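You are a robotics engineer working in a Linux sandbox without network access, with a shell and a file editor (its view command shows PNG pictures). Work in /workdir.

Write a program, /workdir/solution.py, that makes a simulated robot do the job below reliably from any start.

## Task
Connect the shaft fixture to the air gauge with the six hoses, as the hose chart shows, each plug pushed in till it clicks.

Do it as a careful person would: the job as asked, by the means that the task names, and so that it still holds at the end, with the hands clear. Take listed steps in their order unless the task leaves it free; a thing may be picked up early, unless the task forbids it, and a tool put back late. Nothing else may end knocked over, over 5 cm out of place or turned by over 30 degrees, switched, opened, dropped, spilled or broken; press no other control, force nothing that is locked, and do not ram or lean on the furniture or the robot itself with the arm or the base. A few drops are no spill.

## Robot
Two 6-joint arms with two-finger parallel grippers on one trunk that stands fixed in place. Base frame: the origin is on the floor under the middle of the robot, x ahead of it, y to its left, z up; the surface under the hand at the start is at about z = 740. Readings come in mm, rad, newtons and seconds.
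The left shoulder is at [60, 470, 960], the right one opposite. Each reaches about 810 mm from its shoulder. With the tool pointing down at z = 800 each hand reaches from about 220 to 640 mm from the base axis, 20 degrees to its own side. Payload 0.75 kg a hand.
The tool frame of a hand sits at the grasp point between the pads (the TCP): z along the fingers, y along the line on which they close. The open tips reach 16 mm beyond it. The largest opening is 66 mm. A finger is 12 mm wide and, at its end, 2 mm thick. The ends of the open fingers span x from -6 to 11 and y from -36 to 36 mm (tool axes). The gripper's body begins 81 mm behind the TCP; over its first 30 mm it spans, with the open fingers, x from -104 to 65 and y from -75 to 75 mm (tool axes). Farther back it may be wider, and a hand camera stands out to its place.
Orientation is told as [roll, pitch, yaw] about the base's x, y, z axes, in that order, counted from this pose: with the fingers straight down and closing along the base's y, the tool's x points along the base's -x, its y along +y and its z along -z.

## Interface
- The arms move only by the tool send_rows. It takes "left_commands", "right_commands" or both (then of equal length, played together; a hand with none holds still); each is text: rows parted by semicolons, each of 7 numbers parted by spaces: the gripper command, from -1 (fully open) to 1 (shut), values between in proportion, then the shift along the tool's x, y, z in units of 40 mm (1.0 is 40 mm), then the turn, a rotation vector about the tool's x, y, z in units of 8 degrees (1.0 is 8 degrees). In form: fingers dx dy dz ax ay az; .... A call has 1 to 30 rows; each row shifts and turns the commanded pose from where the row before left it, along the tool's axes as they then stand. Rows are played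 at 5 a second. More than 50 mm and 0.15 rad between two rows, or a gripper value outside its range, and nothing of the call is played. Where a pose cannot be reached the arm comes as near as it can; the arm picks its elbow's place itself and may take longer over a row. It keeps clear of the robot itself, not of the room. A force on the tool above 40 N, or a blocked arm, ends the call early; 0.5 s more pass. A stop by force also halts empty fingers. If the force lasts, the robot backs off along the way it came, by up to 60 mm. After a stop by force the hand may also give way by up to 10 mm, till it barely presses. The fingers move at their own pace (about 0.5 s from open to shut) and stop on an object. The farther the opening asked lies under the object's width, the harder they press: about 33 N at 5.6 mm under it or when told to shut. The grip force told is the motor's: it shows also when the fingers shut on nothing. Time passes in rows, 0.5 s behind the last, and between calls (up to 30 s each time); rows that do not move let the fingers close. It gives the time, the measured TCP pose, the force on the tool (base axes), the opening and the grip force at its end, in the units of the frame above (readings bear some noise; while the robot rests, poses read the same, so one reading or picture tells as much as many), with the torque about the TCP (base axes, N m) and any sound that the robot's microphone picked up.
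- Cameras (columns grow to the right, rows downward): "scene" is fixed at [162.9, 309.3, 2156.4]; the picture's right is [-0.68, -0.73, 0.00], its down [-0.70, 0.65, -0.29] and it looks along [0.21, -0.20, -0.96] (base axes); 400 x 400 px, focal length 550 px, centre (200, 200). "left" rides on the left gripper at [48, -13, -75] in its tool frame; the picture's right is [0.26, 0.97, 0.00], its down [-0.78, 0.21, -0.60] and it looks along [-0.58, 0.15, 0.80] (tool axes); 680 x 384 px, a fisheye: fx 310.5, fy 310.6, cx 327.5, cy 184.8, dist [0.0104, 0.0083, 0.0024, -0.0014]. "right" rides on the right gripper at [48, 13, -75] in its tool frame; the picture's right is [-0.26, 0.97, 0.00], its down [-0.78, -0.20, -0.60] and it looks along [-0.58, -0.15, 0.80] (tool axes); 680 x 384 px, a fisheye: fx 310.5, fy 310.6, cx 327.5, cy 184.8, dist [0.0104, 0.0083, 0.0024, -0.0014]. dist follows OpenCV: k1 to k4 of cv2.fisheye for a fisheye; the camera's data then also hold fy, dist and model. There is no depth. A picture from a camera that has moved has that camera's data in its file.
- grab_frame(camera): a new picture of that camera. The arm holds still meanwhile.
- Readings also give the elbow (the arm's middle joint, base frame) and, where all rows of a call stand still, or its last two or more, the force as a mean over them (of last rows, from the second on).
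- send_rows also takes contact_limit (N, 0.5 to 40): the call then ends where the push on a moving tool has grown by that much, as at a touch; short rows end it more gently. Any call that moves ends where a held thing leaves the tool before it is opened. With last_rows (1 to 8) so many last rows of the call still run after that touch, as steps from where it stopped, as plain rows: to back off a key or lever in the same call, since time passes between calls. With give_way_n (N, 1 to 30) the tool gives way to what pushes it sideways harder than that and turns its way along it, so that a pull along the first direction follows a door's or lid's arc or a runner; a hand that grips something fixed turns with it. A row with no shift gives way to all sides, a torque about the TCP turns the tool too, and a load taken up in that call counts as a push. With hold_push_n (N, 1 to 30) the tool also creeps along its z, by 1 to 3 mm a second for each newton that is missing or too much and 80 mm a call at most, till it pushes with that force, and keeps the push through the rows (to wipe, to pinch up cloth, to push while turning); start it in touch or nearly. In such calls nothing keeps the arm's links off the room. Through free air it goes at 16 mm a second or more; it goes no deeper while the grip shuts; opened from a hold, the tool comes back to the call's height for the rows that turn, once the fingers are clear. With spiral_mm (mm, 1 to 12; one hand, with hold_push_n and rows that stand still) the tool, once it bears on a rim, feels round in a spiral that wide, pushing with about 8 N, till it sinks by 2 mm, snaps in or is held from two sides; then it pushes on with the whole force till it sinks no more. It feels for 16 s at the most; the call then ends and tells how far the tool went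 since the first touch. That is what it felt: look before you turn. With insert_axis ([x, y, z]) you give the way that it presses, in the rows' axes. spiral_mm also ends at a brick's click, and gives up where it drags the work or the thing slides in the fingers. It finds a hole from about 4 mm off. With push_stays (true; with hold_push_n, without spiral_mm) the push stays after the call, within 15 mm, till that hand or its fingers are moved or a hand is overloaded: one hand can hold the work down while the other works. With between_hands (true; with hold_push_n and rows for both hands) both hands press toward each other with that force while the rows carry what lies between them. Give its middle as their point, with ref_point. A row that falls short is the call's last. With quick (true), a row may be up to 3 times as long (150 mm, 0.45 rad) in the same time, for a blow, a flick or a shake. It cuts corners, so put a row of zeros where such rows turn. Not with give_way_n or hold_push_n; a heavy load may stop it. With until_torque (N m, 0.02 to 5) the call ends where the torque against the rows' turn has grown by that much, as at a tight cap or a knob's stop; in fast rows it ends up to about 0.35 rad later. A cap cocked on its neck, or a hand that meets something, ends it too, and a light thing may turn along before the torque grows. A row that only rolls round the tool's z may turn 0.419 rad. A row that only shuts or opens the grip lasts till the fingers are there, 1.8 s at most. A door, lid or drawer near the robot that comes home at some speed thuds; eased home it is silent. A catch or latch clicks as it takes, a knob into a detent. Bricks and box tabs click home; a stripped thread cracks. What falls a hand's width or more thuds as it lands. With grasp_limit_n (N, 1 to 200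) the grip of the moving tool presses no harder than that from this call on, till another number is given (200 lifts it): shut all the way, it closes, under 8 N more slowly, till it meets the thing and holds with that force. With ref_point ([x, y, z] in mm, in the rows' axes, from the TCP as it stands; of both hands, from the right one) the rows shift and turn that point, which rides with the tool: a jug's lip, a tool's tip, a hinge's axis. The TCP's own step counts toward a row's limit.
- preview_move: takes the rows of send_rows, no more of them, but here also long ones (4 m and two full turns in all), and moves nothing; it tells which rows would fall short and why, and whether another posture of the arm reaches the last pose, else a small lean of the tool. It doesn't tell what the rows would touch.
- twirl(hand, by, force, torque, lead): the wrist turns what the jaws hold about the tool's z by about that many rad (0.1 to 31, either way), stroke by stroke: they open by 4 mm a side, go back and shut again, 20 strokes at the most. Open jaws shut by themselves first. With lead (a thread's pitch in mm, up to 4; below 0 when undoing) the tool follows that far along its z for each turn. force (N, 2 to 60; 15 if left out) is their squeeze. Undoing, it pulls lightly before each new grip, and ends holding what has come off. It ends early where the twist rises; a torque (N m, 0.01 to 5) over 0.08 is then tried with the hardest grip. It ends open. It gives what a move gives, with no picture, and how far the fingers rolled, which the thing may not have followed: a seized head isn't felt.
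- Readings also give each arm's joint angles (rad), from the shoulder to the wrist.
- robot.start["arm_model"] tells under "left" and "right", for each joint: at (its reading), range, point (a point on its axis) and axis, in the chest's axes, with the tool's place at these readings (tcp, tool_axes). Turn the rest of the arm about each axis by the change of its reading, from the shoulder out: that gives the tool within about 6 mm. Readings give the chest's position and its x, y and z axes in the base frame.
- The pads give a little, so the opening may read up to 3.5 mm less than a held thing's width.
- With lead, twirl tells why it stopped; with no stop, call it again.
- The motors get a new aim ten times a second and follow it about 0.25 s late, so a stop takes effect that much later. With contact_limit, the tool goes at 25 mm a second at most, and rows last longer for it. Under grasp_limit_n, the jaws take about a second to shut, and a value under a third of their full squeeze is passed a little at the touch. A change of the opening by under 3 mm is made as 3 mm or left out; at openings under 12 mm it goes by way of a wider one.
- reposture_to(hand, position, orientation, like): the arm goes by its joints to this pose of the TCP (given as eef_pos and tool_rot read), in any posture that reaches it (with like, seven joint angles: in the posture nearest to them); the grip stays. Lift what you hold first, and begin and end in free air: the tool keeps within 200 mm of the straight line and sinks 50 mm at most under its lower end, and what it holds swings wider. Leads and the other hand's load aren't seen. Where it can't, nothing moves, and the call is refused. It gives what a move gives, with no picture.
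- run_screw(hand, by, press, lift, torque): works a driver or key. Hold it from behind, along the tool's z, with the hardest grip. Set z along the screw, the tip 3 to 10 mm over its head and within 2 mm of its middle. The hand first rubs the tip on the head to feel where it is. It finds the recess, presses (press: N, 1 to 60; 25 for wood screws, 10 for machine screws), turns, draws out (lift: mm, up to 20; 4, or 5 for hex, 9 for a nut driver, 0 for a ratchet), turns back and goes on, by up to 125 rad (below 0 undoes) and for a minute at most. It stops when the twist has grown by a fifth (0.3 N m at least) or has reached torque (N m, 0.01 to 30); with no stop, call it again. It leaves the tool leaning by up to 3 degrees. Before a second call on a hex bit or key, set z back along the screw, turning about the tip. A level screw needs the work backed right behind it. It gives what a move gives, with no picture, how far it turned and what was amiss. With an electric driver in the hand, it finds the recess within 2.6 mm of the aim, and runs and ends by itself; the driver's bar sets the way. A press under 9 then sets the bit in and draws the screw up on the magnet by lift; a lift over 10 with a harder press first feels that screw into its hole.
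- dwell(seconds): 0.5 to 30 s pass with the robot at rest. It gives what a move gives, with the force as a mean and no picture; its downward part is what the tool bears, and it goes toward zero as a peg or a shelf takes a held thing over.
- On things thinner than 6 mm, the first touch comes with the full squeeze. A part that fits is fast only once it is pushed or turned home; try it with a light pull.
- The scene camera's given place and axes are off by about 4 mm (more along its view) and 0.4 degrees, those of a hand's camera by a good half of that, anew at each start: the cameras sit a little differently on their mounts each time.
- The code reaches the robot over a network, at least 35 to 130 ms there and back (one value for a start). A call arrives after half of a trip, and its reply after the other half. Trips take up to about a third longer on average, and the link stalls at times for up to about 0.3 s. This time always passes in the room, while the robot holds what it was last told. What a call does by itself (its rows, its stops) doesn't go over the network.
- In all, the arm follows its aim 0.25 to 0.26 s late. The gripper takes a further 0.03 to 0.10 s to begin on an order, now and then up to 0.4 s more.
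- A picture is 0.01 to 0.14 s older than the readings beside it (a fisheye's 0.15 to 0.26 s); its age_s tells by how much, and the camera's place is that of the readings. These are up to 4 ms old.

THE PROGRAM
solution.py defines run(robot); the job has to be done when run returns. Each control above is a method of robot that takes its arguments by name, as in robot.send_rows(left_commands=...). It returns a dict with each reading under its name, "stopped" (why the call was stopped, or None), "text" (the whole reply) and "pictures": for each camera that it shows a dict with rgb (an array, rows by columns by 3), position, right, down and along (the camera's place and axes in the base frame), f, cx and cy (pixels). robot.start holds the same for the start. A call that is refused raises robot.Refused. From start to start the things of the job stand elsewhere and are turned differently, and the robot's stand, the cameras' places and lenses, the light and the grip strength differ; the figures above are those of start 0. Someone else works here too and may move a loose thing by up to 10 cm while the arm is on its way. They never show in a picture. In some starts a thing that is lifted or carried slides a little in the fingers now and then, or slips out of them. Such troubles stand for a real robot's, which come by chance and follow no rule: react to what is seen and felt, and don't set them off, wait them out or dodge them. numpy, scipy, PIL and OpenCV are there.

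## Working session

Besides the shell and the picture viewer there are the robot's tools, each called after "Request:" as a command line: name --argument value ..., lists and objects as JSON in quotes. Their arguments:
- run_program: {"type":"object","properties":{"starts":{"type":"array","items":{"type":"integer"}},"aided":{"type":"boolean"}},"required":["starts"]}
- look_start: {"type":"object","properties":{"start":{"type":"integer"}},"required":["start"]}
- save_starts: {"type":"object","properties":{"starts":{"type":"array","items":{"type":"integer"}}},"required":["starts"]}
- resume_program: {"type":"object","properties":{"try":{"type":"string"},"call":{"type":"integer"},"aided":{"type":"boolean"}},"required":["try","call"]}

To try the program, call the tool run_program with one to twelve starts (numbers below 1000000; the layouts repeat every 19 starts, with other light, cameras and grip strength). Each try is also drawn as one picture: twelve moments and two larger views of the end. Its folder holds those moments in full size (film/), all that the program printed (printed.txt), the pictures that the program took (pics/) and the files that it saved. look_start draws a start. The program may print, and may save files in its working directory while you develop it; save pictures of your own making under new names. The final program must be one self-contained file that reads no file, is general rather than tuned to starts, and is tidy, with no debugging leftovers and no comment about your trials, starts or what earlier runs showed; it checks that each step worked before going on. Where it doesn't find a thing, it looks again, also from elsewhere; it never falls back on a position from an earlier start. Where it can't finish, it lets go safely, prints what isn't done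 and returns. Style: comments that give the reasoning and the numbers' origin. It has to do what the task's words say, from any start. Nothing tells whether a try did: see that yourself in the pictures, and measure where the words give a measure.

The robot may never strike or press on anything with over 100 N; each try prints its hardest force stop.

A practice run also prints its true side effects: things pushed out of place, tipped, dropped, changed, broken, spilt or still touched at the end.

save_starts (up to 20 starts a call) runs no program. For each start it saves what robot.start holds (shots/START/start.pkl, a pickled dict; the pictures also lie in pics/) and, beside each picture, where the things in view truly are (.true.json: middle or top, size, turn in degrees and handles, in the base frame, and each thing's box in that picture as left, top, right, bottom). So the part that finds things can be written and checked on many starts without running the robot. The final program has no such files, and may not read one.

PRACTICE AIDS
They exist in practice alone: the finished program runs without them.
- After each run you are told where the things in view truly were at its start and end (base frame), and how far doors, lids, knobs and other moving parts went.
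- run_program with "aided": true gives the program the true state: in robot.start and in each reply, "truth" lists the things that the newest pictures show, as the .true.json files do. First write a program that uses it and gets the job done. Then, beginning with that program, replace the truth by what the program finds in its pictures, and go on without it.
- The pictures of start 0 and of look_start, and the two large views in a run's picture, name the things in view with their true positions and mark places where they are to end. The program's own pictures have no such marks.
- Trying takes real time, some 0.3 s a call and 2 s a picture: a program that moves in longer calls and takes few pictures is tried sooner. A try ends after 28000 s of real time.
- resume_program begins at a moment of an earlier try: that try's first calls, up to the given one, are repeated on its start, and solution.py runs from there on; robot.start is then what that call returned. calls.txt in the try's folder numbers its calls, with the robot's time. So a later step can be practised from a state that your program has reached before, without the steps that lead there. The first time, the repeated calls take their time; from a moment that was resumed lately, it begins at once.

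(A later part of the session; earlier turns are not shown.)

```bash
cd /workdir && cat src/10_base.py src/15_shapes.py src/20_survey.py
```

```text
import copy
import functools
import itertools

import cv2
import numpy as np
from scipy.optimize import least_squares
from scipy.spatial import ConvexHull
from scipy.spatial.transform import Rotation

HANDS = ("left", "right")
UP = np.array([0.0, 0.0, 1.0])
TOOL_DOWN = np.diag([-1.0, 1.0, -1.0])      # the tool's axes at roll = pitch = yaw = 0
JOINTS = [0, 1, 3, 4, 5, 6]                 # the third of the seven listed joints is a dummy

BENCH_Z = 740.0
PITCH = 34.0
SOCKET_Z = BENCH_Z + 45.0


def unit(v):
    v = np.asarray(v, float)
    return v / (np.linalg.norm(v, axis=-1, keepdims=True) + 1e-12)


def ramp(value, low, high):
    return np.clip((value - low) / (high - low), 0, 1)


def turn(rotvec):
    """Rotation matrix of a rotation vector."""
    return cv2.Rodrigues(np.asarray(rotvec, float))[0]


def rotvec(matrix):
    return Rotation.from_matrix(matrix).as_rotvec()


def nearest_rotation(matrix):
    u, _, vt = np.linalg.svd(matrix)
    return u @ vt


def heading(yaw):
    return np.array([np.cos(yaw), np.sin(yaw), 0.0])


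def tool_axes(lean, yaw=0.0, roll=0.0):
    """Tool axes with the fingertips leaning forward along `yaw`, rolled about that line."""
    return Rotation.from_euler("ZXY", [yaw, roll, -lean]).as_matrix() @ TOOL_DOWN


class Camera:
    """A picture with its lens and its place (axes as columns: right, down, along)."""

    def __init__(self, data):
        self.rgb = np.asarray(data["rgb"])[..., :3]
        self.focal = np.array([data["f"], data.get("fy", data["f"])], float)
        self.centre = np.array([data["cx"], data["cy"]], float)
        self.dist = data.get("dist") if data.get("model") == "fisheye" else None
        self.R = nearest_rotation(np.array([data["right"], data["down"], data["along"]], float).T)
        self.p = np.array(data["position"], float)

    def _stretch(self, angle):
        k, a = self.dist, angle * angle
        return 1 + a * (k[0] + a * (k[1] + a * (k[2] + a * k[3])))

    def pixel_of(self, q):
        """Pixel of a point given in the camera's own axes."""
        if self.dist is None:
            scale = 1 / np.maximum(q[..., 2], 1e-6)
        else:
            r = np.hypot(q[..., 0], q[..., 1]) + 1e-9
            angle = np.minimum(np.arctan2(r, q[..., 2]), 1.5)
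            scale = angle * self._stretch(angle) / r
        return q[..., :2] * scale[..., None] * self.focal + self.centre

    def project(self, points):
        return self.pixel_of((np.asarray(points, float) - self.p) @ self.R)

    def shows(self, points):
        """Which points fall into the picture, and inside the fisheye's round field."""
        uv = self.project(points)
        inside = ((uv > 2) & (uv < np.array(self.rgb.shape[1::-1]) - 3)).all(-1)
        return inside & (np.linalg.norm(uv - self.centre, axis=-1) < 335)

    def log_rgb(self):
        return np.log(cv2.GaussianBlur(self.rgb.astype(np.float32), (0, 0), 0.7) + 15)

    def sample(self, points, image=None):
        """The picture's values at an array (rows, columns, 3) of points; 0 outside."""
        uv = self.project(points).astype(np.float32)
        image = self.rgb if image is None else image
        return cv2.remap(image, uv[..., 0], uv[..., 1], cv2.INTER_LINEAR)


def plane_grid(origin, across, down, half_width, half_height, step):
    """Points of a plane as a picture: `across` along its columns, `down` along its rows."""
    u = np.arange(-round(half_width / step), round(half_width / step) + 1) * step
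    v = np.arange(-round(half_height / step), round(half_height / step) + 1) * step
    return origin + u[None, :, None] * across + v[:, None, None] * down


class Chain:
    """An arm's kinematics, from the arm model that the robot tells."""

    def __init__(self, model, chest):
        self.at = np.array(model["at"])[JOINTS]
        self.points = np.array(model["point"])[JOINTS] + chest
        self.axes = unit(np.array(model["axis"])[JOINTS])
        self.limits = np.array(model["range"])[JOINTS]
        self.tcp = np.array(model["tcp"]) + chest
        self.tool = nearest_rotation(np.array(model["tool_axes"]).T)
        self.shoulder, elbow, wrist = self.points[[1, 2, 4]]
        self.links = np.linalg.norm([elbow - self.shoulder, wrist - elbow], axis=1)
        self.wrist_in_tool = (wrist - self.tcp) @ self.tool

    def forward(self, q):
        """Tool position and axes, and a point on and the direction of each joint's axis."""
        R, t, points, axes = np.eye(3), np.zeros(3), [], []
        for point, axis, angle in zip(self.points, self.axes, q - self.at):
            points.append(R @ point + t)
            axes.append(R @ axis)
            step = turn(axis * angle)
            t, R = t + R @ (point - step @ point), R @ step
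        return R @ self.tcp + t, R @ self.tool, np.array(points), np.array(axes)

    def stretch(self, p, R):
        """How many mm the wrist lies short of the arm's full length."""
        return self.links.sum() - np.linalg.norm(p + R @ self.wrist_in_tool - self.shoulder)

    def inverse(self, p, R):
        """Joint angles for a pose, with the elbow up and the wrist bent down; None if too far."""
        if self.stretch(p, R) < 0.5:
            return None
        line = p + R @ self.wrist_in_tool - self.shoulder
        span, (upper, fore) = np.linalg.norm(line), self.links
        radial = unit(np.cross(self.axes[1], UP))
        rise = [np.arctan2(link[2], link @ radial) for link in np.diff(self.points[[1, 2, 4]], axis=0)]
        upper_rise = np.arcsin(line[2] / span) + np.arccos((upper ** 2 + span ** 2 - fore ** 2) / (2 * upper * span))
        bend = np.arccos((span ** 2 - upper ** 2 - fore ** 2) / (2 * upper * fore))
        swing = np.arctan2(line[1], line[0]) - np.arctan2(radial[1], radial[0])
        q = np.r_[self.at[:3] + [swing * self.axes[0, 2], rise[0] - upper_rise, bend - (rise[0] - rise[1])], 0, 0, 0]
        # With the wrist straight, its three turns are Euler angles about the forearm.
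        _, straight, _, axes = self.forward(q)
        basis = nearest_rotation(np.c_[np.cross(axes[4], axes[3]), axes[4], axes[3]])
        m = basis.T @ R @ straight.T @ basis
        q[3:] = np.arctan2(m[1, 2], m[0, 2]), np.arccos(np.clip(m[2, 2], -1, 1)), np.arctan2(m[2, 1], -m[2, 0])
        q[5] *= np.sign(axes[3] @ axes[5])
        return q
class Solid:
    """A convex body, given by its corners."""

    def __init__(self, corners):
        self.corners = np.array(corners, float)
        hull = ConvexHull(self.corners)
        self.planes = np.unique(hull.equations.round(5), axis=0)
        normals = hull.equations[:, :3]
        pairs = [(i, j, np.delete(hull.simplices[i], k)) for i, row in enumerate(hull.neighbors)
                 for k, j in enumerate(row) if i < j and normals[i] @ normals[j] < 0.999]
        self.edges = np.array([self.corners[ends] for _, _, ends in pairs])
        self.sides = np.array([normals[[i, j]] for i, j, _ in pairs])

    def outline(self, eye, creases=True):
        """The edges that show from `eye`, cut into pieces of 5 mm at most."""
        facing = (unit(eye - self.edges[:, :1]) * self.sides).sum(-1) > 0
        sharp = creases & ((self.sides[:, 0] * self.sides[:, 1]).sum(-1) < 0.75)
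        pieces = []
        for a, b in self.edges[facing.any(1) & (sharp | ~facing.all(1))]:
            cuts = np.linspace(a, b, int(np.ceil(np.linalg.norm(b - a) / 5)) + 1)
            pieces += zip(cuts, cuts[1:])
        return np.array(pieces).reshape(-1, 2, 3)

    def distance(self, points):
        """How far points lie outside, at least; below 0 inside."""
        return (points @ self.planes[:, :3].T + self.planes[:, 3]).max(-1)

    def hides(self, eye, points, margin=-0.2):
        """Which lines of sight pass through the body, grown by `margin` mm."""
        outside = self.planes[:, :3] @ eye + self.planes[:, 3] - margin
        rate = (points - eye) @ self.planes[:, :3].T + 1e-9
        crossing = -outside / rate
        return np.where(rate < 0, crossing, 0).max(-1) < np.where(rate > 0, crossing, 1).min(-1).clip(max=1)


def box(origin, ahead, depth, half_width, height):
    return Solid([origin + x * ahead + y * np.cross(UP, ahead) + z * UP
                  for x in depth for y in (-half_width, half_width) for z in height])


def lathe(sides, *rings):
    """A body round the x axis through rings of (x, radius), with a corner on the y axis."""
    angles = np.arange(sides) * 2 * np.pi / sides
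    return Solid([(x, r * np.cos(a), r * np.sin(a)) for x, r in rings for a in angles])


# A plug, as measured in the hand cameras' pictures, with its middle at 0 and its tip at +x:
# brass nipple, brass hexagon (14 mm across the flats), coloured boot.
PLUG_TIP, PLUG_SHOULDER, PLUG_RADIUS = 25.0, 11.0, 7.0
PLUG = (lathe(16, (PLUG_TIP, 4.0), (PLUG_SHOULDER, 4.0)),
        lathe(6, (PLUG_SHOULDER, 8.08), (-13.0, 8.08)),
        lathe(16, (-13.0, 6.5), (-17.0, 6.2), (-25.0, 4.0)))


FINGERTIP = np.array([3.0, 0.0, 16.0])      # middle of the fingers' end edge, in the tool frame


def finger(side, opening):
    """A finger's wedge and its knuckle in the tool frame, as triangulated in the pictures."""
    wedge = [(-1.9, 0.2, 16), (7.8, 0.2, 16), (-1.9, 2.1, 16), (7.8, 2.1, 16),
             (-33.6, 8.9, -75), (26.7, 2, -75), (-10, 40, -75), (26.7, 40.6, -75)]
    knuckle = [(x, y, z) for y in (3, 28) for x, z in ((20, -44), (27, -47), (29, -56), (22, -75), (10, -75))]
    return [Solid((np.array(part) + [0, opening / 2, 0]) * [1, side, 1]) for part in (wedge, knuckle)]


@functools.lru_cache(maxsize=None)
def fingers(opening):
    return finger(1, opening) + finger(-1, opening)


@functools.lru_cache(maxsize=None)
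def gripper_points(opening):
    """Points along the edges of the fingers and of the gripper's body, in the tool frame."""
    body = Solid([(x, y, z) for x in (-104, 70) for y in (-75, 75) for z in (-81, -160)])
    edges = np.concatenate([part.edges for part in [body, *fingers(opening)]])
    return np.linspace(edges[:, 0], edges[:, 1], 12).reshape(-1, 3)


def edge_strength(view, pieces, reach):
    """How much the colour changes across each piece of edge, at offsets of up to `reach` pixels.

    Gives the pieces' unit normals in the picture, their lengths, and the strengths (0 to 1) at
    steps of a quarter pixel. Logarithms make a change count alike in light and shade.
    """
    ends = view.project(pieces)
    along = ends[:, 1] - ends[:, 0]
    normals = unit(along[:, ::-1] * [1, -1])
    offsets = np.arange(-4 * reach - 3, 4 * reach + 4) / 4
    change = 0
    for share in (0.1, 0.3, 0.5, 0.7, 0.9):
        uv = ((ends[:, 0] + share * along)[:, None] + offsets[:, None] * normals[:, None]).astype(np.float32)
        line = cv2.remap(view.log_rgb, uv[..., 0], uv[..., 1], cv2.INTER_LINEAR, borderMode=cv2.BORDER_REPLICATE)
        change = change + (line[:, 6:] - line[:, :-6]) / 5
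    change = np.linalg.norm(change, axis=-1)
    return normals, np.linalg.norm(along, axis=1), change / (change + 0.15)


def fit_edges(view, pieces_at, pose_of, x, spread):
    """Lay a body's edges on those of a picture; gives the best x and the edges' mean strength.

    pose_of(x) places the body, pieces_at(p, R) lists its visible edges (in its own frame), and
    `spread` tells how far each number of x may be off. Many trial values are scored at once,
    since each shifts each piece of edge along its normal in proportion.
    """
    first, x, spread = np.array(x, float), np.array(x, float), np.array(spread, float)
    draws = np.random.default_rng(0).normal(size=(2500, len(x)))
    draws[0] = 0
    strength = 0.0
    for scale in (1.0, 0.4, 0.15, 0.06):
        p, R = pose_of(x)
        pieces = pieces_at(p, R)
        pieces = pieces[view.shows(p + pieces.mean(1) @ R.T)]
        if len(pieces) < 8:
            return x, 0.0
        middles = [view.project(q + pieces.mean(1) @ S.T) for q, S in map(pose_of, [x, *(x + np.diag(spread) / 50)])]
        moves = (np.array(middles[1:]) - middles[0]) * 50
        reach = int(min(40, 2 + 3 * scale * np.linalg.norm(moves, axis=(0, 2)).max()))
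        normals, lengths, table = edge_strength(view, p + pieces @ R.T, reach)
        steps = scale * draws
        cells = np.rint(4 * (steps @ (moves * normals).sum(-1) + reach)).astype(int).clip(0, 8 * reach)
        scores = table[np.arange(len(pieces)), cells] @ lengths / lengths.sum()
        best = np.argmax(scores - 0.003 * (((x - first) / spread + steps) ** 2).sum(1))
        x, strength = x + steps[best] * spread, scores[best]
    return x, strength


def plug_edges(view, p, R):
    """The pieces of edge that a plug at this pose shows, past itself and past the fingers."""
    eye = (view.p - p) @ R
    pieces = np.concatenate([part.outline(eye) for part in PLUG])
    middles = pieces.mean(1)
    hidden = np.any([part.hides(eye, middles) for part in PLUG], axis=0)
    return pieces[~hidden & ~view.behind_fingers(p + middles @ R.T, 0.3)]


def finger_edges(view, p, R):
    """The outline of the fingers' ends against the bench, with the tool at this pose."""
    eye, parts = (view.p - p) @ R, fingers(round(view.width, 1))
    pieces = np.concatenate([wedge.outline(eye, creases=False) for wedge in parts[::2]])
    middles = pieces.mean(1)
    return pieces[(middles[:, 2] > -30) & ~np.any([knuckle.hides(eye, middles, 2) for knuckle in parts[1::2]], axis=0)]
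def socket_pattern(step):
    """A socket's yellowness: a hexagon 19 mm across the flats round a 9 mm hole."""
    fine = step / 4
    n = (2 * round(13 / step) + 1) * 4
    u, v = np.meshgrid(*[(np.arange(n) - (n - 1) / 2) * fine] * 2)
    ring = (np.maximum(np.abs(u), np.abs(u) / 2 + np.abs(v) * 0.866) < 9.5) & (np.hypot(u, v) > 4.6)
    small = cv2.resize(ring.astype(np.float32), (n // 4, n // 4), interpolation=cv2.INTER_AREA)
    return cv2.GaussianBlur(small, (0, 0), 0.6 / step)


def yellowness(rgb):
    rgb = rgb.astype(np.float32)
    return rgb[..., 0] - rgb[..., 2]


def peak(score):
    """Column and row of a map's maximum, to a fraction of a cell; None on the map's rim."""
    row, col = np.unravel_index(np.argmax(score), score.shape)
    if not (0 < row < score.shape[0] - 1 and 0 < col < score.shape[1] - 1):
        return None

    def vertex(a, b, c):
        return 0.5 * (a - c) / (a - 2 * b + c - 1e-9)
    return np.array([col + vertex(*score[row, col - 1:col + 2]), row + vertex(*score[row - 1:row + 2, col])])


def is_brass_ring(view, centre, across):
    """Tells a socket from a label with a round letter: brass has hardly any blue in it."""
    angles = np.arange(12)[None, :, None] * np.pi / 6
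    ring = view.sample(centre + 7.2 * (np.cos(angles) * across + np.sin(angles) * UP))[0]
    red, _, blue = np.median(ring, axis=0)
    return blue < 0.5 * red


def socket_candidates(view):
    """Pixels that look like a socket, with the distance that their size suggests."""
    pattern, image, found = socket_pattern(1.5), yellowness(view.rgb), []
    ahead = unit(view.R[:, 2] * [1, 1, 0])
    for distance in 110 * 1.17 ** np.arange(9):
        centre = view.p + ahead * distance
        centre[2] = SOCKET_Z
        grid = plane_grid(centre, np.cross(ahead, UP), -UP, 1.3 * distance, 110, 1.5)
        flat = view.sample(grid, image)
        score = cv2.matchTemplate(flat, pattern, cv2.TM_CCOEFF_NORMED)
        depth = cv2.matchTemplate(flat, pattern - pattern.mean(), cv2.TM_CCORR) / (pattern.var() * pattern.size)
        best = (score == cv2.dilate(score, np.ones((9, 9)))) & (score > 0.62) & (depth > 14)
        for row, col in zip(*np.nonzero(best)):
            point = grid[row + len(pattern) // 2, col + len(pattern) // 2]
            if is_brass_ring(view, point, np.cross(ahead, UP)):
                found.append((score[row, col], point))
    kept = []
    for _, point in sorted(found, key=lambda f: -f[0]):
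        reach = np.linalg.norm(point - view.p)
        if all(np.linalg.norm(unit(point - view.p) - unit(k - view.p)) > 8 / reach for k in kept):
            kept.append(point)
    return np.array(kept).reshape(-1, 3)


def socket_rows(view):
    """Runs of three or more evenly spaced sockets, each as points from left to right."""
    spots = socket_candidates(view)
    rays, reach = unit(spots - view.p), np.linalg.norm(spots - view.p, axis=1)
    rows = []
    for mid in range(len(spots)):
        near = [i for i in range(len(spots)) if i != mid and np.linalg.norm(rays[i] - rays[mid]) < 50 / reach[mid]]
        for a in near:
            for b in near:
                if rays[a, 1] <= rays[b, 1]:
                    continue
                # The middle one is the mean of its neighbours, and these are two pitches apart.
                (s, t), *_ = np.linalg.lstsq(np.c_[rays[a], rays[b]], 2 * rays[mid], rcond=None)
                if min(s, t) <= 0:
                    continue
                scale = 2 * PITCH / np.linalg.norm(s * rays[a] - t * rays[b])
                line = np.r_[scale * rays[mid], unit(t * rays[b] - s * rays[a])]
                if abs(np.log(scale / reach[mid])) < 0.3 and line[4] < -0.7:
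                    rows.append(grow_row(line, rays))
    kept = []
    for members, points in sorted(rows, key=lambda r: -len(r[0])):
        if len(members) >= 3 and not any(set(members) & set(m) for m, _ in kept):
            kept.append((members, points))
    return [view.p + points for _, points in kept]


def block_name(view, row):
    """The fixture's face is dark blue; the gauge's is about as light as its labels."""
    between = (row[1:] + row[:-1])[None] / 2
    face = np.median(view.sample(between + 12 * UP)[0], axis=0)
    across = unit(row[-1] - row[0])
    label = np.median(view.sample(row[None] + 24 * UP + 8 * across)[0], axis=0)
    return "fixture" if face[0] < 0.62 * label[0] else "gauge"


def grow_row(line, rays):
    """Extend a line (point, direction) pitch by pitch over the rays that lie on it."""
    steps, members = [], []
    for step in (0, 1, -1, 2, -2, 3, -3, 4, -4):
        point = line[:3] + step * PITCH * line[3:]
        miss = np.linalg.norm(np.cross(rays, point), axis=1)
        if miss.min() > 3.0 or (step and step - np.sign(step) not in steps):
            continue
        steps.append(step)
        members.append(int(miss.argmin()))
        if len(steps) >= 3:
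            def misses(x):
                points = x[:3] + np.outer(steps, unit(x[3:])) * PITCH
                return np.r_[(unit(points) - rays[members]).ravel() * 300, np.linalg.norm(x[3:]) - 1]
            line = least_squares(misses, line).x
            line[3:] = unit(line[3:])
    return members, line[:3] + np.outer(sorted(steps), line[3:]) * PITCH


class Survey:
    """Where the sockets are, and how the arms' readings differ from the truth.

    The readings' error behaves like a constant offset of each joint plus an offset of the
    camera on its mount. Both are fitted, with the places of the two blocks, to all sockets
    seen so far. The layout of x: per arm 6 joint offsets, 3 mount shifts and 3 mount turns;
    per block x, y of its middle and its yaw; then the height of the sockets.
    """
    ARM = {"left": 0, "right": 12}
    BLOCK = {"fixture": 24, "gauge": 27}
    HEIGHT = 30

    def __init__(self, chains):
        self.chains = chains
        arm = np.r_[np.radians([1.5, 0.5, 0.4, 2.5, 2.5, 2.5]), [3.0] * 3, np.radians([0.3] * 3)]
        self.spread = np.r_[arm, arm, [1e3, 1e3, 1.0] * 2, 0.3]
        self.x = np.zeros(len(self.spread))
        self.x[self.HEIGHT] = SOCKET_Z
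        self.prior = self.x.copy()
        self.known = set()
        self.filled = {}        # (block, index) -> colour of the plug in that socket
        self.sightings = []
        self.anchors = {}

    def offsets(self, hand):
        return self.x[self.ARM[hand]:][:6]

    def block(self, name):
        """Middle of a block's row of sockets, and the direction in which plugs go in."""
        x, y, yaw = self.x[self.BLOCK[name]:][:3]
        return np.array([x, y, self.x[self.HEIGHT]]), heading(yaw)

    def socket(self, name, index):
        middle, inward = self.block(name)
        return middle + np.cross(inward, UP) * PITCH * (index - 2.5)

    def body(self, name):
        """A block with its base plate, measured in the pictures; x runs inward from the face."""
        middle, inward = self.block(name)
        sizes = [((0, 130), 107, (-45, 38)), ((-4, 140), 119, (-45, -39))]
        if name == "gauge":
            sizes.append(((92, 170), 110, (-45, 300)))
        return [box(middle, inward, *size) for size in sizes]

    def obstacles(self):
        """The blocks and the plugs in them."""
        plugs = [box(self.socket(*socket), self.block(socket[0])[1], (-38, 0), 8, (-8, 8)) for socket in self.filled]
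        return plugs + [part for name in sorted(self.known) for part in self.body(name)]

    def place(self, view):
        """Give a hand's view its true place, and the true tool pose at that moment."""
        x = self.x[self.ARM[view.hand]:][:12]
        chain = self.chains[view.hand]
        read_p, read_R, _, _ = chain.forward(view.q)
        p, R, view.joint_points, view.joint_axes = chain.forward(view.q + x[:6])
        change = R @ read_R.T
        view.p = p + change @ (view.told_p - read_p) + R @ x[6:9]
        view.R = turn(R @ x[9:12]) @ change @ view.told_R
        view.tool_R = change @ view.told_R @ view.mount_R.T
        view.tool_p = view.p - view.tool_R @ (view.mount_p + x[6:9])
        return view

    def anchor(self, view):
        """Tie the camera's mount to the fingertips that it sees; tells whether they were clear."""
        shift, strength = fit_edges(view, lambda p, R: finger_edges(view, p, R),
                                    lambda x: (view.tool_p + view.tool_R @ x, view.tool_R), np.zeros(3), [3.5] * 3)
        if strength < 0.65:
            return False
        jac = np.zeros((3, len(self.x)))
        arm = self.ARM[view.hand]
        jac[:, arm + 6:arm + 12] = np.c_[np.eye(3), np.cross(np.eye(3), FINGERTIP - view.mount_p).T]
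        self.anchors[view.hand] = jac, jac @ self.x - shift
        self.fit()
        return True

    def adopt(self, name, points, view):
        """Take in a view of a block's whole row, which leaves no doubt which socket is which;
        tells whether a closer measurement bore it out."""
        if name not in self.known:
            across = points[-1] - points[0]
            start = self.BLOCK[name]
            self.x[start:start + 3] = self.prior[start:start + 3] = \
                *points.mean(0)[:2], np.arctan2(across[0], -across[1])
        self.add(view, [(name, i, pixel) for i, pixel in enumerate(view.project(points))])
        self.sightings.pop()
        if self.observe(view, name, 4, least=4):
            self.known.add(name)
            return True
        self.fit()
        return False

    def row_shift(self, view, name):
        """How far from its expected place a row of empty sockets shows. That may be more than
        half a pitch at first, so a place in plain view that has no socket counts against a shift.
        None if a shift by one more pitch fits about as well, as when the fingers hide both ends."""
        (middle, inward), reach, pattern = self.block(name), 36, socket_pattern(1.0)
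        across, rim = np.cross(inward, UP), len(pattern) // 2
        grid = plane_grid(middle, across, -UP, 2.5 * PITCH + reach + rim, reach + rim, 1.0)
        score = cv2.matchTemplate(view.sample(grid, yellowness(view.rgb)), pattern, cv2.TM_CCOEFF_NORMED)
        plain = cv2.erode((view.shows(grid) & ~view.behind_fingers(grid, 1.0)).astype(np.uint8), np.ones_like(pattern))
        hit = ramp(cv2.blur(cv2.dilate(score, np.ones((9, 9))), (5, 5)), 0.55, 0.85)
        votes = hit - (1 - hit) * plain[rim:-rim, rim:-rim]
        v, u = np.mgrid[-reach:reach + 1, -reach:reach + 1]
        total = sum(votes[:, round(i * PITCH):][:, :2 * reach + 1] for i in range(6)) - (u ** 2 + v ** 2) / 45 ** 2
        best = np.unravel_index(total.argmax(), total.shape)
        rival = total[np.abs(u - u[best]) > PITCH / 2].max()
        return u[best] * across - v[best] * UP if total[best] > rival + 0.3 else None

    def measure(self, view, name, index, reach, shift=0.0):
        """Pixel of a socket, sought within `reach` mm of where it should be; None if hidden."""
        inward, step = self.block(name)[1], 0.5
        centre = self.socket(name, index) + shift
        if unit(centre - view.p) @ inward < 0.55:
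            return None
        pattern = socket_pattern(step)
        across = np.cross(inward, UP)
        flat = view.sample(plane_grid(centre, across, -UP, 13 + reach, 13 + reach, step), yellowness(view.rgb))
        score = cv2.matchTemplate(flat, pattern, cv2.TM_CCOEFF_NORMED)
        spot = peak(score)
        if spot is None or score.max() < 0.8:
            return None
        u, v = (spot - (len(score) - 1) / 2) * step
        return view.project(centre + u * across - v * UP)

    def observe(self, view, name, reach, least=1, shift=0.0):
        """Add the empty sockets of a block that a view shows; tells whether there were enough."""
        seen = [(name, i, self.measure(view, name, i, reach, shift)) for i in range(6) if (name, i) not in self.filled]
        seen = [s for s in seen if s[2] is not None]
        if len(seen) >= least:
            self.add(view, seen)
        return len(seen) >= least

    def add(self, view, seen):
        self.sightings.append((view.without_picture(), seen))
        self.fit()
        self.place(view)

    def misfit(self, hand):
        """In pixels, for the worst of an arm's views: about 1 at most if all is well."""
        return max(np.sqrt(np.mean(self._linearise(self.place(view), seen)[2] ** 2))
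                   for view, seen in self.sightings if view.hand == hand)

    def forget(self, hand):
        """Drop all that one arm has seen of the sockets."""
        self.sightings = [(view, seen) for view, seen in self.sightings if view.hand != hand]
        self.known = {name for _, seen in self.sightings for name, _, _ in seen}
        self.fit()

    def fit(self):
        """Gauss-Newton with priors. A view's errors are partly shared by its points: the
        model of the arm is good to about 0.35 mm and 0.07 degrees, a point to 0.3 pixels."""
        wobble = np.r_[[0.35] * 3, np.radians([0.07] * 3)]
        for _ in range(4):
            normal = np.diag(self.spread ** -2.0)
            pull = (self.prior - self.x) / self.spread ** 2
            for jac, value in self.anchors.values():
                normal += jac.T @ jac / 0.4 ** 2
                pull += jac.T @ (value - jac @ self.x) / 0.4 ** 2
            for view, seen in self.sightings:
                self.place(view)
                jac, shared, miss = self._linearise(view, seen)
                noise = shared * wobble ** 2 @ shared.T
                weight = np.linalg.inv(noise + 0.3 ** 2 * np.eye(len(miss)))
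                if self.sightings[-1][0] is not view:
                    weight /= max(1.0, miss @ weight @ miss / (4 * len(miss)))
                normal += jac.T @ weight @ jac
                pull += jac.T @ weight @ miss
            self.x += np.linalg.solve(normal, pull)

    def _linearise(self, view, seen):
        points = np.array([self.socket(name, i) for name, i, _ in seen])
        pixels = view.project(points)
        by_point = np.stack([(view.project(points + 0.01 * e) - pixels) / 0.01 for e in np.eye(3)], -1)
        by_turn = np.cross(by_point, (points - view.p)[:, None])
        jac = np.zeros((len(seen), 2, len(self.x)))
        arm = self.ARM[view.hand]
        jac[..., arm:arm + 6] = by_turn @ view.joint_axes.T \
            - by_point @ np.cross(view.joint_axes, view.p - view.joint_points).T
        jac[..., arm + 6:arm + 9] = -by_point @ view.tool_R
        jac[..., arm + 9:arm + 12] = by_turn @ view.tool_R
        jac[..., self.HEIGHT] = by_point[..., 2]
        for k, (name, i, _) in enumerate(seen):
            start = self.BLOCK[name]
            jac[k, :, start:start + 2] = by_point[k, :, :2]
            jac[k, :, start + 2] = by_point[k] @ self.block(name)[1] * PITCH * (i - 2.5)
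        miss = np.array([pixel for _, _, pixel in seen]) - pixels
        return jac.reshape(-1, len(self.x)), np.concatenate([by_point, by_turn], -1).reshape(-1, 6), miss.ravel()


class HandView(Camera):
    """A hand camera's picture with the arm's readings; Survey.place gives it its true place."""

    def __init__(self, data, hand, q, width, mount):
        super().__init__(data)
        self.hand, self.q, self.width = hand, q, width
        self.told_p, self.told_R = self.p, self.R
        self.mount_p, self.mount_R = mount

    def without_picture(self):
        light = copy.copy(self)
        light.rgb = light.log_rgb = None
        return light

    def behind_fingers(self, points, margin):
        eye, points = (self.p - self.tool_p) @ self.tool_R, (points - self.tool_p) @ self.tool_R
        return np.any([part.hides(eye, points, margin) for part in fingers(round(self.width))], axis=0)
```

```bash
cd /workdir && cat src/25_plugs.py src/30_arm.py
```

```text
COLOURS = ("red", "blue", "yellow", "green", "black", "white")


def colour_shares(tint):
    """How much (0 to 1) a tint looks like each of COLOURS. The ramps lie in the gaps between
    the clusters that these colours form against the wooden bench."""
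    r, g, b = np.moveaxis(tint, -1, 0)
    light, cool = (r + g + b) / 3, b - (r + g) / 2
    red = ramp(r - g + 0.4 * np.minimum(b - g, 0), 0.15, 0.35)
    blue = ramp(b - g, 0.33, 0.5)
    green = ramp(g - r - np.maximum(b - g, 0), 0.2, 0.4)
    plain = 1 - np.maximum(np.maximum(red, blue), green)
    return np.stack([red, blue, plain * ramp(g - b, 0.12, 0.35), green,
                     plain * ramp(cool - 0.15 * light, 0.05, 0.17) * ramp(-light, 0.1, 0.35),
                     plain * ramp(cool, 0.06, 0.18) * ramp(light, -0.15, 0.1)], -1)


class Plug:
    """A plug: its middle, its axes (x toward the tip), its hose's colour, and how well the
    picture's edges and colours bore it out."""

    def __init__(self, p, R, colour, strength=0.0, likeness=0.0):
        self.p, self.R, self.colour = p, R, colour
        self.strength, self.likeness, self.quality = strength, likeness, strength + likeness / 4
        self.fresh = True       # seen since anything was last moved

    @property
    def yaw(self):
        return np.arctan2(self.R[1, 0], self.R[0, 0])

    def overlaps(self, other):
        mine, its = (plug.p + np.outer(np.arange(-18, 19, 6), plug.R[:, 0]) for plug in (self, other))
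        return np.linalg.norm(mine[:, None] - its, axis=-1).min() < 8


def plug_axes(yaw, rise=0.0, spin=0.0):
    return turn([0, 0, yaw]) @ turn([0, -rise, 0]) @ turn([spin, 0, 0])


def resting_height(rise):
    """Of a plug's middle, when it rests on its tip, its hexagon or its boot."""
    return max(r * np.cos(rise) - x * np.sin(rise) for x, r in ((25, 4), (11, 7), (-13, 7), (-25, 4)))


def lattice(xs, ys, z=0.0):
    return np.array([(x, y, z) for x in xs for y in ys], float)


def masked_median(image, valid, size):
    """Median filter that leaves out the pixels that aren't valid: these are set to black and
    white in turn, like a chess board, and so cancel."""
    board = (np.indices(valid.shape).sum(0) % 2 * 255).astype(np.uint8)
    return cv2.medianBlur(np.where(valid[..., None], image, board[..., None]), size)


class BenchMap:
    """A view laid flat at the height of a lying plug's axis; rows run along x, columns along y.

    Each pixel's tint is its colour over that of the bare bench round it, as a logarithm: this
    takes out the light's strength and the camera's colour cast.
    """
    # Where to look on a plug and round it, in its own frame.
    HEXAGON = lattice((-10, -4, 2, 8), (-5.5, -3, 0, 3, 5.5))
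    NIPPLE = lattice((14, 18, 22), (-1.5, 1.5))
    BOOT = np.r_[lattice((-15.5, -18), (-3.5, 0, 3.5)), lattice((-21, -24), (-1.5, 1.5))]
    HOSE = lattice((-30, -35, -40), (-4, -2, 0, 2, 4))
    BEYOND = lattice((32,), (-9, -6, -3, 0, 3, 6, 9))
    BESIDE = np.r_[lattice((-10, 0, 8), (-13, 13)), lattice((18, 24, -30, -36), (-8, 8))]

    def __init__(self, view, survey):
        self.view = view
        height = view.p[2] - BENCH_Z
        self.step = step = np.clip(height / 220, 0.8, 1.5)
        middle = view.p + unit(view.R[:, 2] * [1, 1, 0]) * 0.5 * height
        middle[2] = BENCH_Z + PLUG_RADIUS
        self.grid = plane_grid(middle, np.array([0, 1.0, 0]), np.array([1.0, 0, 0]), 1.5 * height, 1.3 * height, step)
        coarse = self.grid[1::3, 1::3]
        valid = view.shows(coarse) & ~view.behind_fingers(coarse, 1.0) & (unit(view.p - coarse)[..., 2] > 0.5)
        for part in survey.obstacles():
            valid[valid] = ~part.hides(view.p, coarse[valid], 1.0)
        self.valid = cv2.resize(valid.astype(np.uint8), self.grid.shape[1::-1], interpolation=cv2.INTER_NEAREST) > 0
        bench = masked_median(view.sample(self.grid), self.valid, 2 * round(30 / step) + 1)
        tint = (view.sample(self.grid, view.log_rgb) - np.log(bench.astype(np.float32) + 15)) * self.valid[..., None]
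        self.shares = colour_shares(tint)
        self.yellow = self.shares[..., COLOURS.index("yellow")].copy()
        self.thing = self.shares.max(-1)
        # A face that mirrors the lamp is as good as white.
        glare = ramp(tint.mean(-1), 0.15, 0.3) * (1 - self.shares[..., [0, 1, 3]].max(-1))
        self.brass = np.maximum(np.maximum(self.yellow, glare), self.shares[..., COLOURS.index("white")])
        # A hose may go on where the view is blocked, but not inside a block.
        self.solid = np.any([survey.body(name)[0].distance(self.grid) < 0 for name in survey.known], axis=0)
        self.shares[~self.valid] = 0.5
        self.shares[self.solid] = 0
        self.unplugged = [list(survey.filled.values()).count(colour) < 2 for colour in COLOURS]

    def cells(self, points):
        """Row and column at which these points show."""
        eye = self.view.p
        flat = eye + (points - eye) * (self.grid[0, 0, 2] - eye[2]) / (points[..., 2:] - eye[2])
        cells = np.rint((flat - self.grid[0, 0])[..., :2] / self.step).astype(int)
        return cells[..., 0].clip(0, self.grid.shape[0] - 1), cells[..., 1].clip(0, self.grid.shape[1] - 1)

    def likeness(self, p, axis):
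        """How well plugs at the places p (n, 3) with this axis match, and their colours."""
        side = unit(np.cross(p - self.view.p, axis))[:, None]
        hexagon, nipple, boot, hose, beyond, around = (
            self.cells(p[:, None] + part[:, :1] * axis + part[:, 1:2] * side)
            for part in (self.HEXAGON, self.NIPPLE, self.BOOT, self.HOSE, self.BEYOND, self.BESIDE))
        # The hose's colour has to go on behind the boot and must not go on beyond the tip.
        by_hose = self.shares[hose].reshape(len(p), 3, 5, -1).max(2).mean(1)
        by_colour = self.shares[boot].mean(1) * (0.1 + 0.9 * by_hose)
        by_colour *= (1 - 0.8 * self.shares[beyond].max(1)) * self.unplugged
        across = self.brass[hexagon].reshape(len(p), -1, 5).mean(1)
        body = (across.mean(1) + np.minimum(across[:, 0], across[:, -1])) / 2
        body *= (0.7 + 0.3 * self.brass[nipple].mean(1))
        body *= ramp(self.yellow[hexagon].mean(1) + self.yellow[nipple].mean(1), -0.2, 0.2)
        score = np.sqrt(body * by_colour.max(1)) - 0.3 * self.thing[around].mean(1)
        return score * self.valid[hexagon].mean(1) * self.valid[boot].mean(1) * ramp(self.valid[nipple].mean(1), -1, 1), by_colour.argmax(1)

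    def plugs(self):
        """The plugs that lie on the bench in this view."""
        size = (2 * round(5 / self.step) + 1,) * 2
        spots = self.grid[(cv2.blur(self.brass, size) > 0.55) & (np.indices(self.valid.shape) % 2 == 0).all(0)]
        if not len(spots):
            return []
        yaws = np.radians(np.arange(0, 360, 10))
        scores = np.array([self.likeness(spots, heading(yaw))[0] for yaw in yaws])
        tried = []
        while scores.max() > 0.38:
            way, spot = np.unravel_index(scores.argmax(), scores.shape)
            tried.append(self.refine(spots[spot], yaws[way]))
            scores[np.ix_(np.cos(yaws - yaws[way]) > 0.5, np.linalg.norm(spots - spots[spot], axis=1) < 11)] = 0
            scores[:, np.linalg.norm(spots - spots[spot], axis=1) < 11] *= 0.8
        found = []
        for plug in sorted(tried, key=lambda plug: -plug.quality):
            if plug.quality > 0.7 and plug.likeness > 0.3 and not any(plug.overlaps(other) for other in found):
                found.append(plug)
        return found

    def strays(self, colour, known):
        """Plugs of a colour whose boots are hidden or in deep shadow: bodies of brass with a
        plug's edges that are none of the known plugs and that have such a hose near them."""
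        size = (2 * round(5 / self.step) + 1,) * 2
        body = (cv2.blur(self.brass, size) > 0.7) & (cv2.blur(self.yellow, size) > 0.3)
        count, labels = cv2.connectedComponents(body.astype(np.uint8))
        found = []
        for points in (self.grid[labels == k] for k in range(1, count)):
            p = points.mean(0)
            if not 40 < len(points) * self.step ** 2 < 500 or any(np.linalg.norm(plug.p - p) < 20 for plug in known + found):
                continue
            axis = np.linalg.svd(points - p, full_matrices=False)[2][0]
            fits = [self.refine(p, np.arctan2(axis[1], axis[0]) + twist) for twist in (0, 0.4, -0.4, np.pi, np.pi + 0.4, np.pi - 0.4)]
            fits = [plug for plug in fits if not self.solid[self.cells(plug.p - 35 * plug.R[:, 0])]]
            plug = max(fits, key=lambda plug: plug.quality, default=None)
            if plug and plug.strength > 0.62 and (plug.colour == colour or plug.likeness < 0.25):
                found.append(Plug(plug.p, plug.R, colour, plug.strength))
        return [plug for plug in found if len(self.follow_hose(plug)) >= 5]

    def refine(self, p, yaw):
        """Fit a plug's edges near a place. Most plugs lie flat; one whose hose rests on another
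        hose stands on its nose."""
        def fit(rise, height, spread):
            def pose_of(x):
                return x[:3] + resting_height(x[4]) * UP, plug_axes(*x[3:])
            ray = p - self.view.p
            middle = p + ray * (BENCH_Z + resting_height(rise) + height - p[2]) / ray[2]
            x, strength = fit_edges(self.view, lambda p, R: plug_edges(self.view, p, R), pose_of,
                                    [*middle[:2], BENCH_Z + height, yaw, rise, 0], spread)
            middle, R = pose_of(x)
            score, colour = self.likeness(middle[None], R[:, 0])
            return Plug(middle, R, COLOURS[colour[0]], strength, score[0])

        flat = fit(0.0, 0.0, [2.0, 2.0, 0.3, 0.08, 0.02, 0.05])
        if flat.quality > 0.82:
            return flat
        tilted = max((fit(rise, height, [2.5, 2.5, 0.4, 0.12, 0.06, 0.25]) for rise, height in ((-0.15, 0), (-0.35, 0), (0, 6))),
                     key=lambda plug: plug.quality)
        return tilted if tilted.quality > max(flat.quality + 0.05, 0.74) else flat

    def follow_hose(self, plug):
        """Stretches of a plug's hose, from its boot on and past hoses that cross it: each as the
        length up to there, a point, and the heading toward the plug. A half-hidden plug's own
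        heading may be misjudged, so the hose is sought all round it."""
        share = cv2.GaussianBlur(self.shares[..., COLOURS.index(plug.colour)] * self.valid, (0, 0), 2 / self.step)

        def follow(yaw):
            p, stretches = plug.p - 25 * heading(yaw), []
            for length in range(5, 181, 5):
                yaw += max(np.radians(np.arange(-24, 25, 3)), key=lambda bend: share[
                    self.cells(p - np.outer([4, 8, 12, 16, 20], heading(yaw + bend)))].mean() - 0.15 * abs(bend))
                p = p - 5 * heading(yaw)
                if share[self.cells(p)] > 0.4:
                    stretches.append((length, p, yaw))
                elif length > 40 + (stretches[-1][0] if stretches else 0):
                    break
            return stretches
        return max((follow(plug.yaw + twist) for twist in np.radians(sorted(range(-150, 181, 30), key=abs))), key=len)

    def shows(self, plug):
        return self.valid[self.cells(plug.p + self.HEXAGON @ plug.R.T)].all() and np.linalg.norm(self.view.p - plug.p) < 330

    def shows_plainly(self, plug):
        """From well above, and with nothing of the robot or the blocks in between."""
        outline = plug.p + lattice((-35, 0, 25), (-9, 9)) @ plug.R.T
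        return unit(self.view.p - plug.p)[2] > 0.75 and self.valid[self.cells(outline)].all()

    def clutter(self, p, R, points):
        """The share of these points of a plug's frame that isn't bare bench; hidden ones count a little."""
        cells = self.cells(p + points @ R.T)
        return np.maximum(self.thing[cells], 0.3 * ~self.valid[cells]).mean()

    def is_crowded(self, plug):
        """Whether something lies where the open fingers would land."""
        return any(self.clutter(plug.p, plug.R, lattice(range(-12, 4, 3), side * np.array([12, 14, 16]))) > 0.35
                   for side in (-1, 1))

    def spots(self, wish, heading_at, drawback=lambda p, yaw: 0):
        """Places for a plug round a wished one, with their headings: the barest first."""
        around, spots = lattice(range(-40, 36, 5), range(-25, 26, 5)), []
        for p in lattice(*[range(-100, 101, 10)] * 2) + [*wish[:2], BENCH_Z + PLUG_RADIUS]:
            yaw = heading_at(p)
            cost = 60 * self.clutter(p, plug_axes(yaw), around) + np.linalg.norm((p - wish)[:2]) / 50
            spots.append((cost + drawback(p, yaw), p, yaw))
        return [spot[1:] for spot in sorted(spots, key=lambda spot: spot[0])]
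def axes_of(rpy):
    return Rotation.from_euler("xyz", rpy).as_matrix() @ TOOL_DOWN


def poses_between(start, end, step):
    """Poses along a straight line, at most `step` mm and 0.11 rad apart; without the start."""
    (p, R), twist = start, rotvec(start[1].T @ end[1])
    count = int(np.ceil(max(1, np.linalg.norm(end[0] - p) / step, np.linalg.norm(twist) / 0.11)))
    return [(p + (end[0] - p) * share, R @ turn(twist * share)) for share in np.arange(1, count + 1) / count]


def wrist_is_bent(q, leeway=0.0):
    return q[4] > 0.27 - leeway and abs(q[3]) < 1.9 + leeway


class Setback(Exception):
    """A step did not work; the job goes on with another attempt."""


class Arm:
    """One arm, moved in true coordinates.

    Each joint follows its aim like a spring with friction: it sags under the arm's weight and
    trails by a band of friction. Aims are set ahead by both, which are learnt on the way; to
    push, they are set further by the joint's share of the force over its stiffness.
    """
    # N m/rad, from how far each joint trailed while the tool pushed on a socket.
    STIFFNESS = np.array([70.0, 265.0, 227.0, 57.0, 180.0, 20.0])
    # In bands of friction, row by row; it dies down, so that each joint ends in its band's middle.
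    SHAKE = np.zeros((11, 6))
    SHAKE[:, 0] = 1.3, 1.3, 1.3, -1.2, -1.2, -1.2, 1.1, 1.1, -1.0, -1.0, 0
    SHAKE[:, 1] = SHAKE[:, 2] = 1.25, 1.25, -1.25, -1.25, 1.15, 1.15, -1.1, -1.1, 0.95, 0.95, 0

    def __init__(self, rig, hand):
        self.rig, self.hand = rig, hand
        self.side = 1 if hand == "left" else -1
        self.chain = rig.survey.chains[hand]
        self.aim = p, R = self.read_pose()
        self.opening = 66.0
        self.blocks = []        # those on which this arm is calibrated
        camera = Camera(rig.robot.start["pictures"][hand])
        self.mount = R.T @ (camera.p - p), R.T @ camera.R
        self.sag = np.array([0.0, -20.0, -6.0, -2.0, 0.0, 0.0]) / 1000
        self.band = np.array([7.0, 13.0, 9.0, 1.5, 1.5, 2.5]) / 1000

    def reading(self, name):
        return self.rig.readings[f"{self.hand}_{name}"]

    def read_pose(self):
        return np.array(self.reading("eef_pos"), float), axes_of(self.reading("tool_rot"))

    @property
    def q(self):
        return np.array(self.reading("joint angles"))[JOINTS]

    def pose(self):
        """The tool's true position and axes."""
        p, R = self.read_pose()
        read_p, read_R, _, _ = self.chain.forward(self.q)
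        true_p, true_R, _, _ = self.chain.forward(self.q + self.rig.survey.offsets(self.hand))
        change = true_R @ read_R.T
        return true_p + change @ (p - read_p), change @ R

    def solve(self, p, R):
        """Joint readings at which the tool truly has this pose; None if out of reach."""
        q = self.chain.inverse(p, R)
        return None if q is None else q - self.rig.survey.offsets(self.hand)

    def solve_bent(self, p, R):
        """As solve, but leaning the tool back as far as it takes to keep the wrist bent: a
        straight wrist would have to spin round."""
        axis = unit(np.cross(UP, p - self.chain.shoulder))
        for _ in range(30):
            q = self.solve(p, R)
            if q is None or wrist_is_bent(q, 0.02):
                break
            R = turn(0.02 * axis) @ R
        return q

    def reaches(self, p, R, slack=12.0):
        """In reach, with the wrist clear of its straight, singular position and of its limits."""
        if self.chain.stretch(p, R) < slack:
            return False
        q = self.solve(p, R)
        low, high = self.chain.limits.T
        return wrist_is_bent(q) and bool(np.all((low + 0.15 < q) & (q < high - 0.15)))

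    def turns_back(self, p, R):
        """Whether the wrist gets from this pose to pointing ahead without passing its limit.
        Pointing ahead, its two rolls add up to the waist's angle."""
        q = self.solve(p, R)
        return abs(q[3] + q[5] - q[0]) < 2.8

    def play(self, aims, rest):
        """Send the joints through these aims, then hold still for `rest` rows."""
        rows = []
        for q in aims:
            for p, R in poses_between(self.aim, self.chain.forward(q)[:2], 47):
                was_p, was_R = self.aim
                rows.append(np.r_[(p - was_p) @ was_R / 40, np.degrees(rotvec(was_R.T @ R)) / 8])
                self.aim = p, R
        self.send(rows + [np.zeros(6)] * rest)

    def send(self, rows):
        for first in range(0, len(rows), 30):
            text = ";".join(" ".join(f"{x:.5f}" for x in (1 - self.opening / 33, *row))
                            for row in rows[first:first + 30])
            try:
                stopped = self.rig.note(self.rig.robot.send_rows(**{f"{self.hand}_commands": text}))["stopped"]
            except self.rig.robot.Refused as refusal:
                stopped = f"refused, {refusal}"
            if stopped:
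                # The aim is now where the arm was before it sagged, which isn't told.
                self.set_aim(self.q)
                raise Setback(stopped)

    def move(self, *poses, step=35, rest=1, free=True):
        """Go in straight lines through true poses; `free` says that nothing is touched at the end.
        At speed, momentum takes the joints some way into their band of friction."""
        last = self.pose()
        q, way, aims = self.solve(*last), np.zeros(6), []
        for pose in poses:
            for p, R in poses_between(last, pose, step):
                ahead = self.solve_bent(p, R)
                if ahead is None or q is None:
                    raise Setback("out of reach")
                way = np.clip(way + (ahead - q) / 0.001, -1, 1)
                aims.append(ahead + self.sag + 0.65 * self.band * way)
                q = ahead
            last = pose
        self.play(aims, rest)
        if self.q[4] < 0 or abs(self.q[3] - q[3]) > 1.5:
            raise Setback("the wrist has flipped over")
        if free:
            self._learn(q, 0 * way)

    def creep(self, pose, rows=3, free=True):
        """A short, slow step. A few of them in one direction end within about 1 mm."""
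        q, goal = self.solve(*self.pose()), self.solve(*pose)
        if q is None or goal is None:
            raise Setback("out of reach")
        way = np.clip((goal - q) / 0.0007, -1, 1)
        self.play(np.linspace(q, goal, rows + 1)[1:] + self.sag + self.band * way, 1)
        if free:
            self._learn(goal, way)

    def _learn(self, goal, way):
        """Take over only part of a miss: the joints' aims carry some 1.5 mrad of noise."""
        miss = np.clip(goal - self.solve(*self.pose()), -0.008, 0.008)
        self.sag += [0.4, 0.4, 0.4, 0.1, 0.1, 0.1] * miss
        self.band[:3] = np.clip(self.band + 0.12 * way * miss, 0.003, 0.022)[:3]

    def press(self, pose, at, force, shake=True):
        """Hold a pose while the point `at` pushes on what it touches. Shaking the big joints
        across their bands of friction lets the tool find its place, so that a plug can't wedge."""
        q = self.solve(*pose)
        if q is None:
            raise Setback("out of reach")
        _, _, points, axes = self.chain.forward(q + self.rig.survey.offsets(self.hand))
        aim = q + self.sag + np.cross(axes, at - points) @ force / 1000 / self.STIFFNESS
        self.play(aim + self.band * self.SHAKE if shake else [aim], 1)

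    def back_off(self, distance):
        """Straight back along the fingers, in whatever posture the arm is."""
        self.send([np.r_[0, 0, -distance / 5 / 40, 0, 0, 0]] * 5 + [np.zeros(6)])
        self.aim = self.aim[0] - distance * self.aim[1][:, 2], self.aim[1]

    def set_aim(self, q):
        """Go by the joints; unlike rows, which only shift the aim, this sets it outright."""
        p, R = self.chain.forward(q + self.sag)[:2]
        try:
            self.rig.note(self.rig.robot.reposture_to(
                hand=self.hand, position=p.tolist(), like=np.insert(q, 2, 0.0).tolist(),
                orientation=Rotation.from_matrix(R @ TOOL_DOWN).as_euler("xyz").tolist()))
            self.aim = self.read_pose() if self.rig.readings["stopped"] else (p, R)
        except self.rig.robot.Refused:
            log("note", "REFUSED")
            self.aim = self.read_pose()

    def grip(self, opening, rest=3):
        self.opening = opening
        self.play([], rest)

    def look(self):
        data = self.rig.robot.grab_frame(camera=self.hand)["pictures"][self.hand]
        return self.rig.survey.place(HandView(data, self.hand, self.q, self.reading("width"), self.mount))

    def facing(self, target, distance, R, through=(-8.0, 0.0, -10.0)):
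        """The pose in which the camera sees `target` at this distance, past a point of the tool
        frame: by default the middle of the gap between the fingers."""
        eye = self.mount[0]
        return target - R @ (eye + distance * unit(through - eye)), R


class Rig:
    """The robot, with its latest readings."""

    def __init__(self, robot):
        self.robot, self.readings = robot, robot.start
        chest = np.round(robot.start["chest position"])
        self.survey = Survey({hand: Chain(robot.start["arm_model"][hand], chest) for hand in HANDS})
        self.arms = {hand: Arm(self, hand) for hand in HANDS}
        self.clicks = 0

    def note(self, reply):
        self.readings = reply
        self.clicks += "snap" in str(reply.get("heard")) or "click" in str(reply.get("heard"))
        return reply
```

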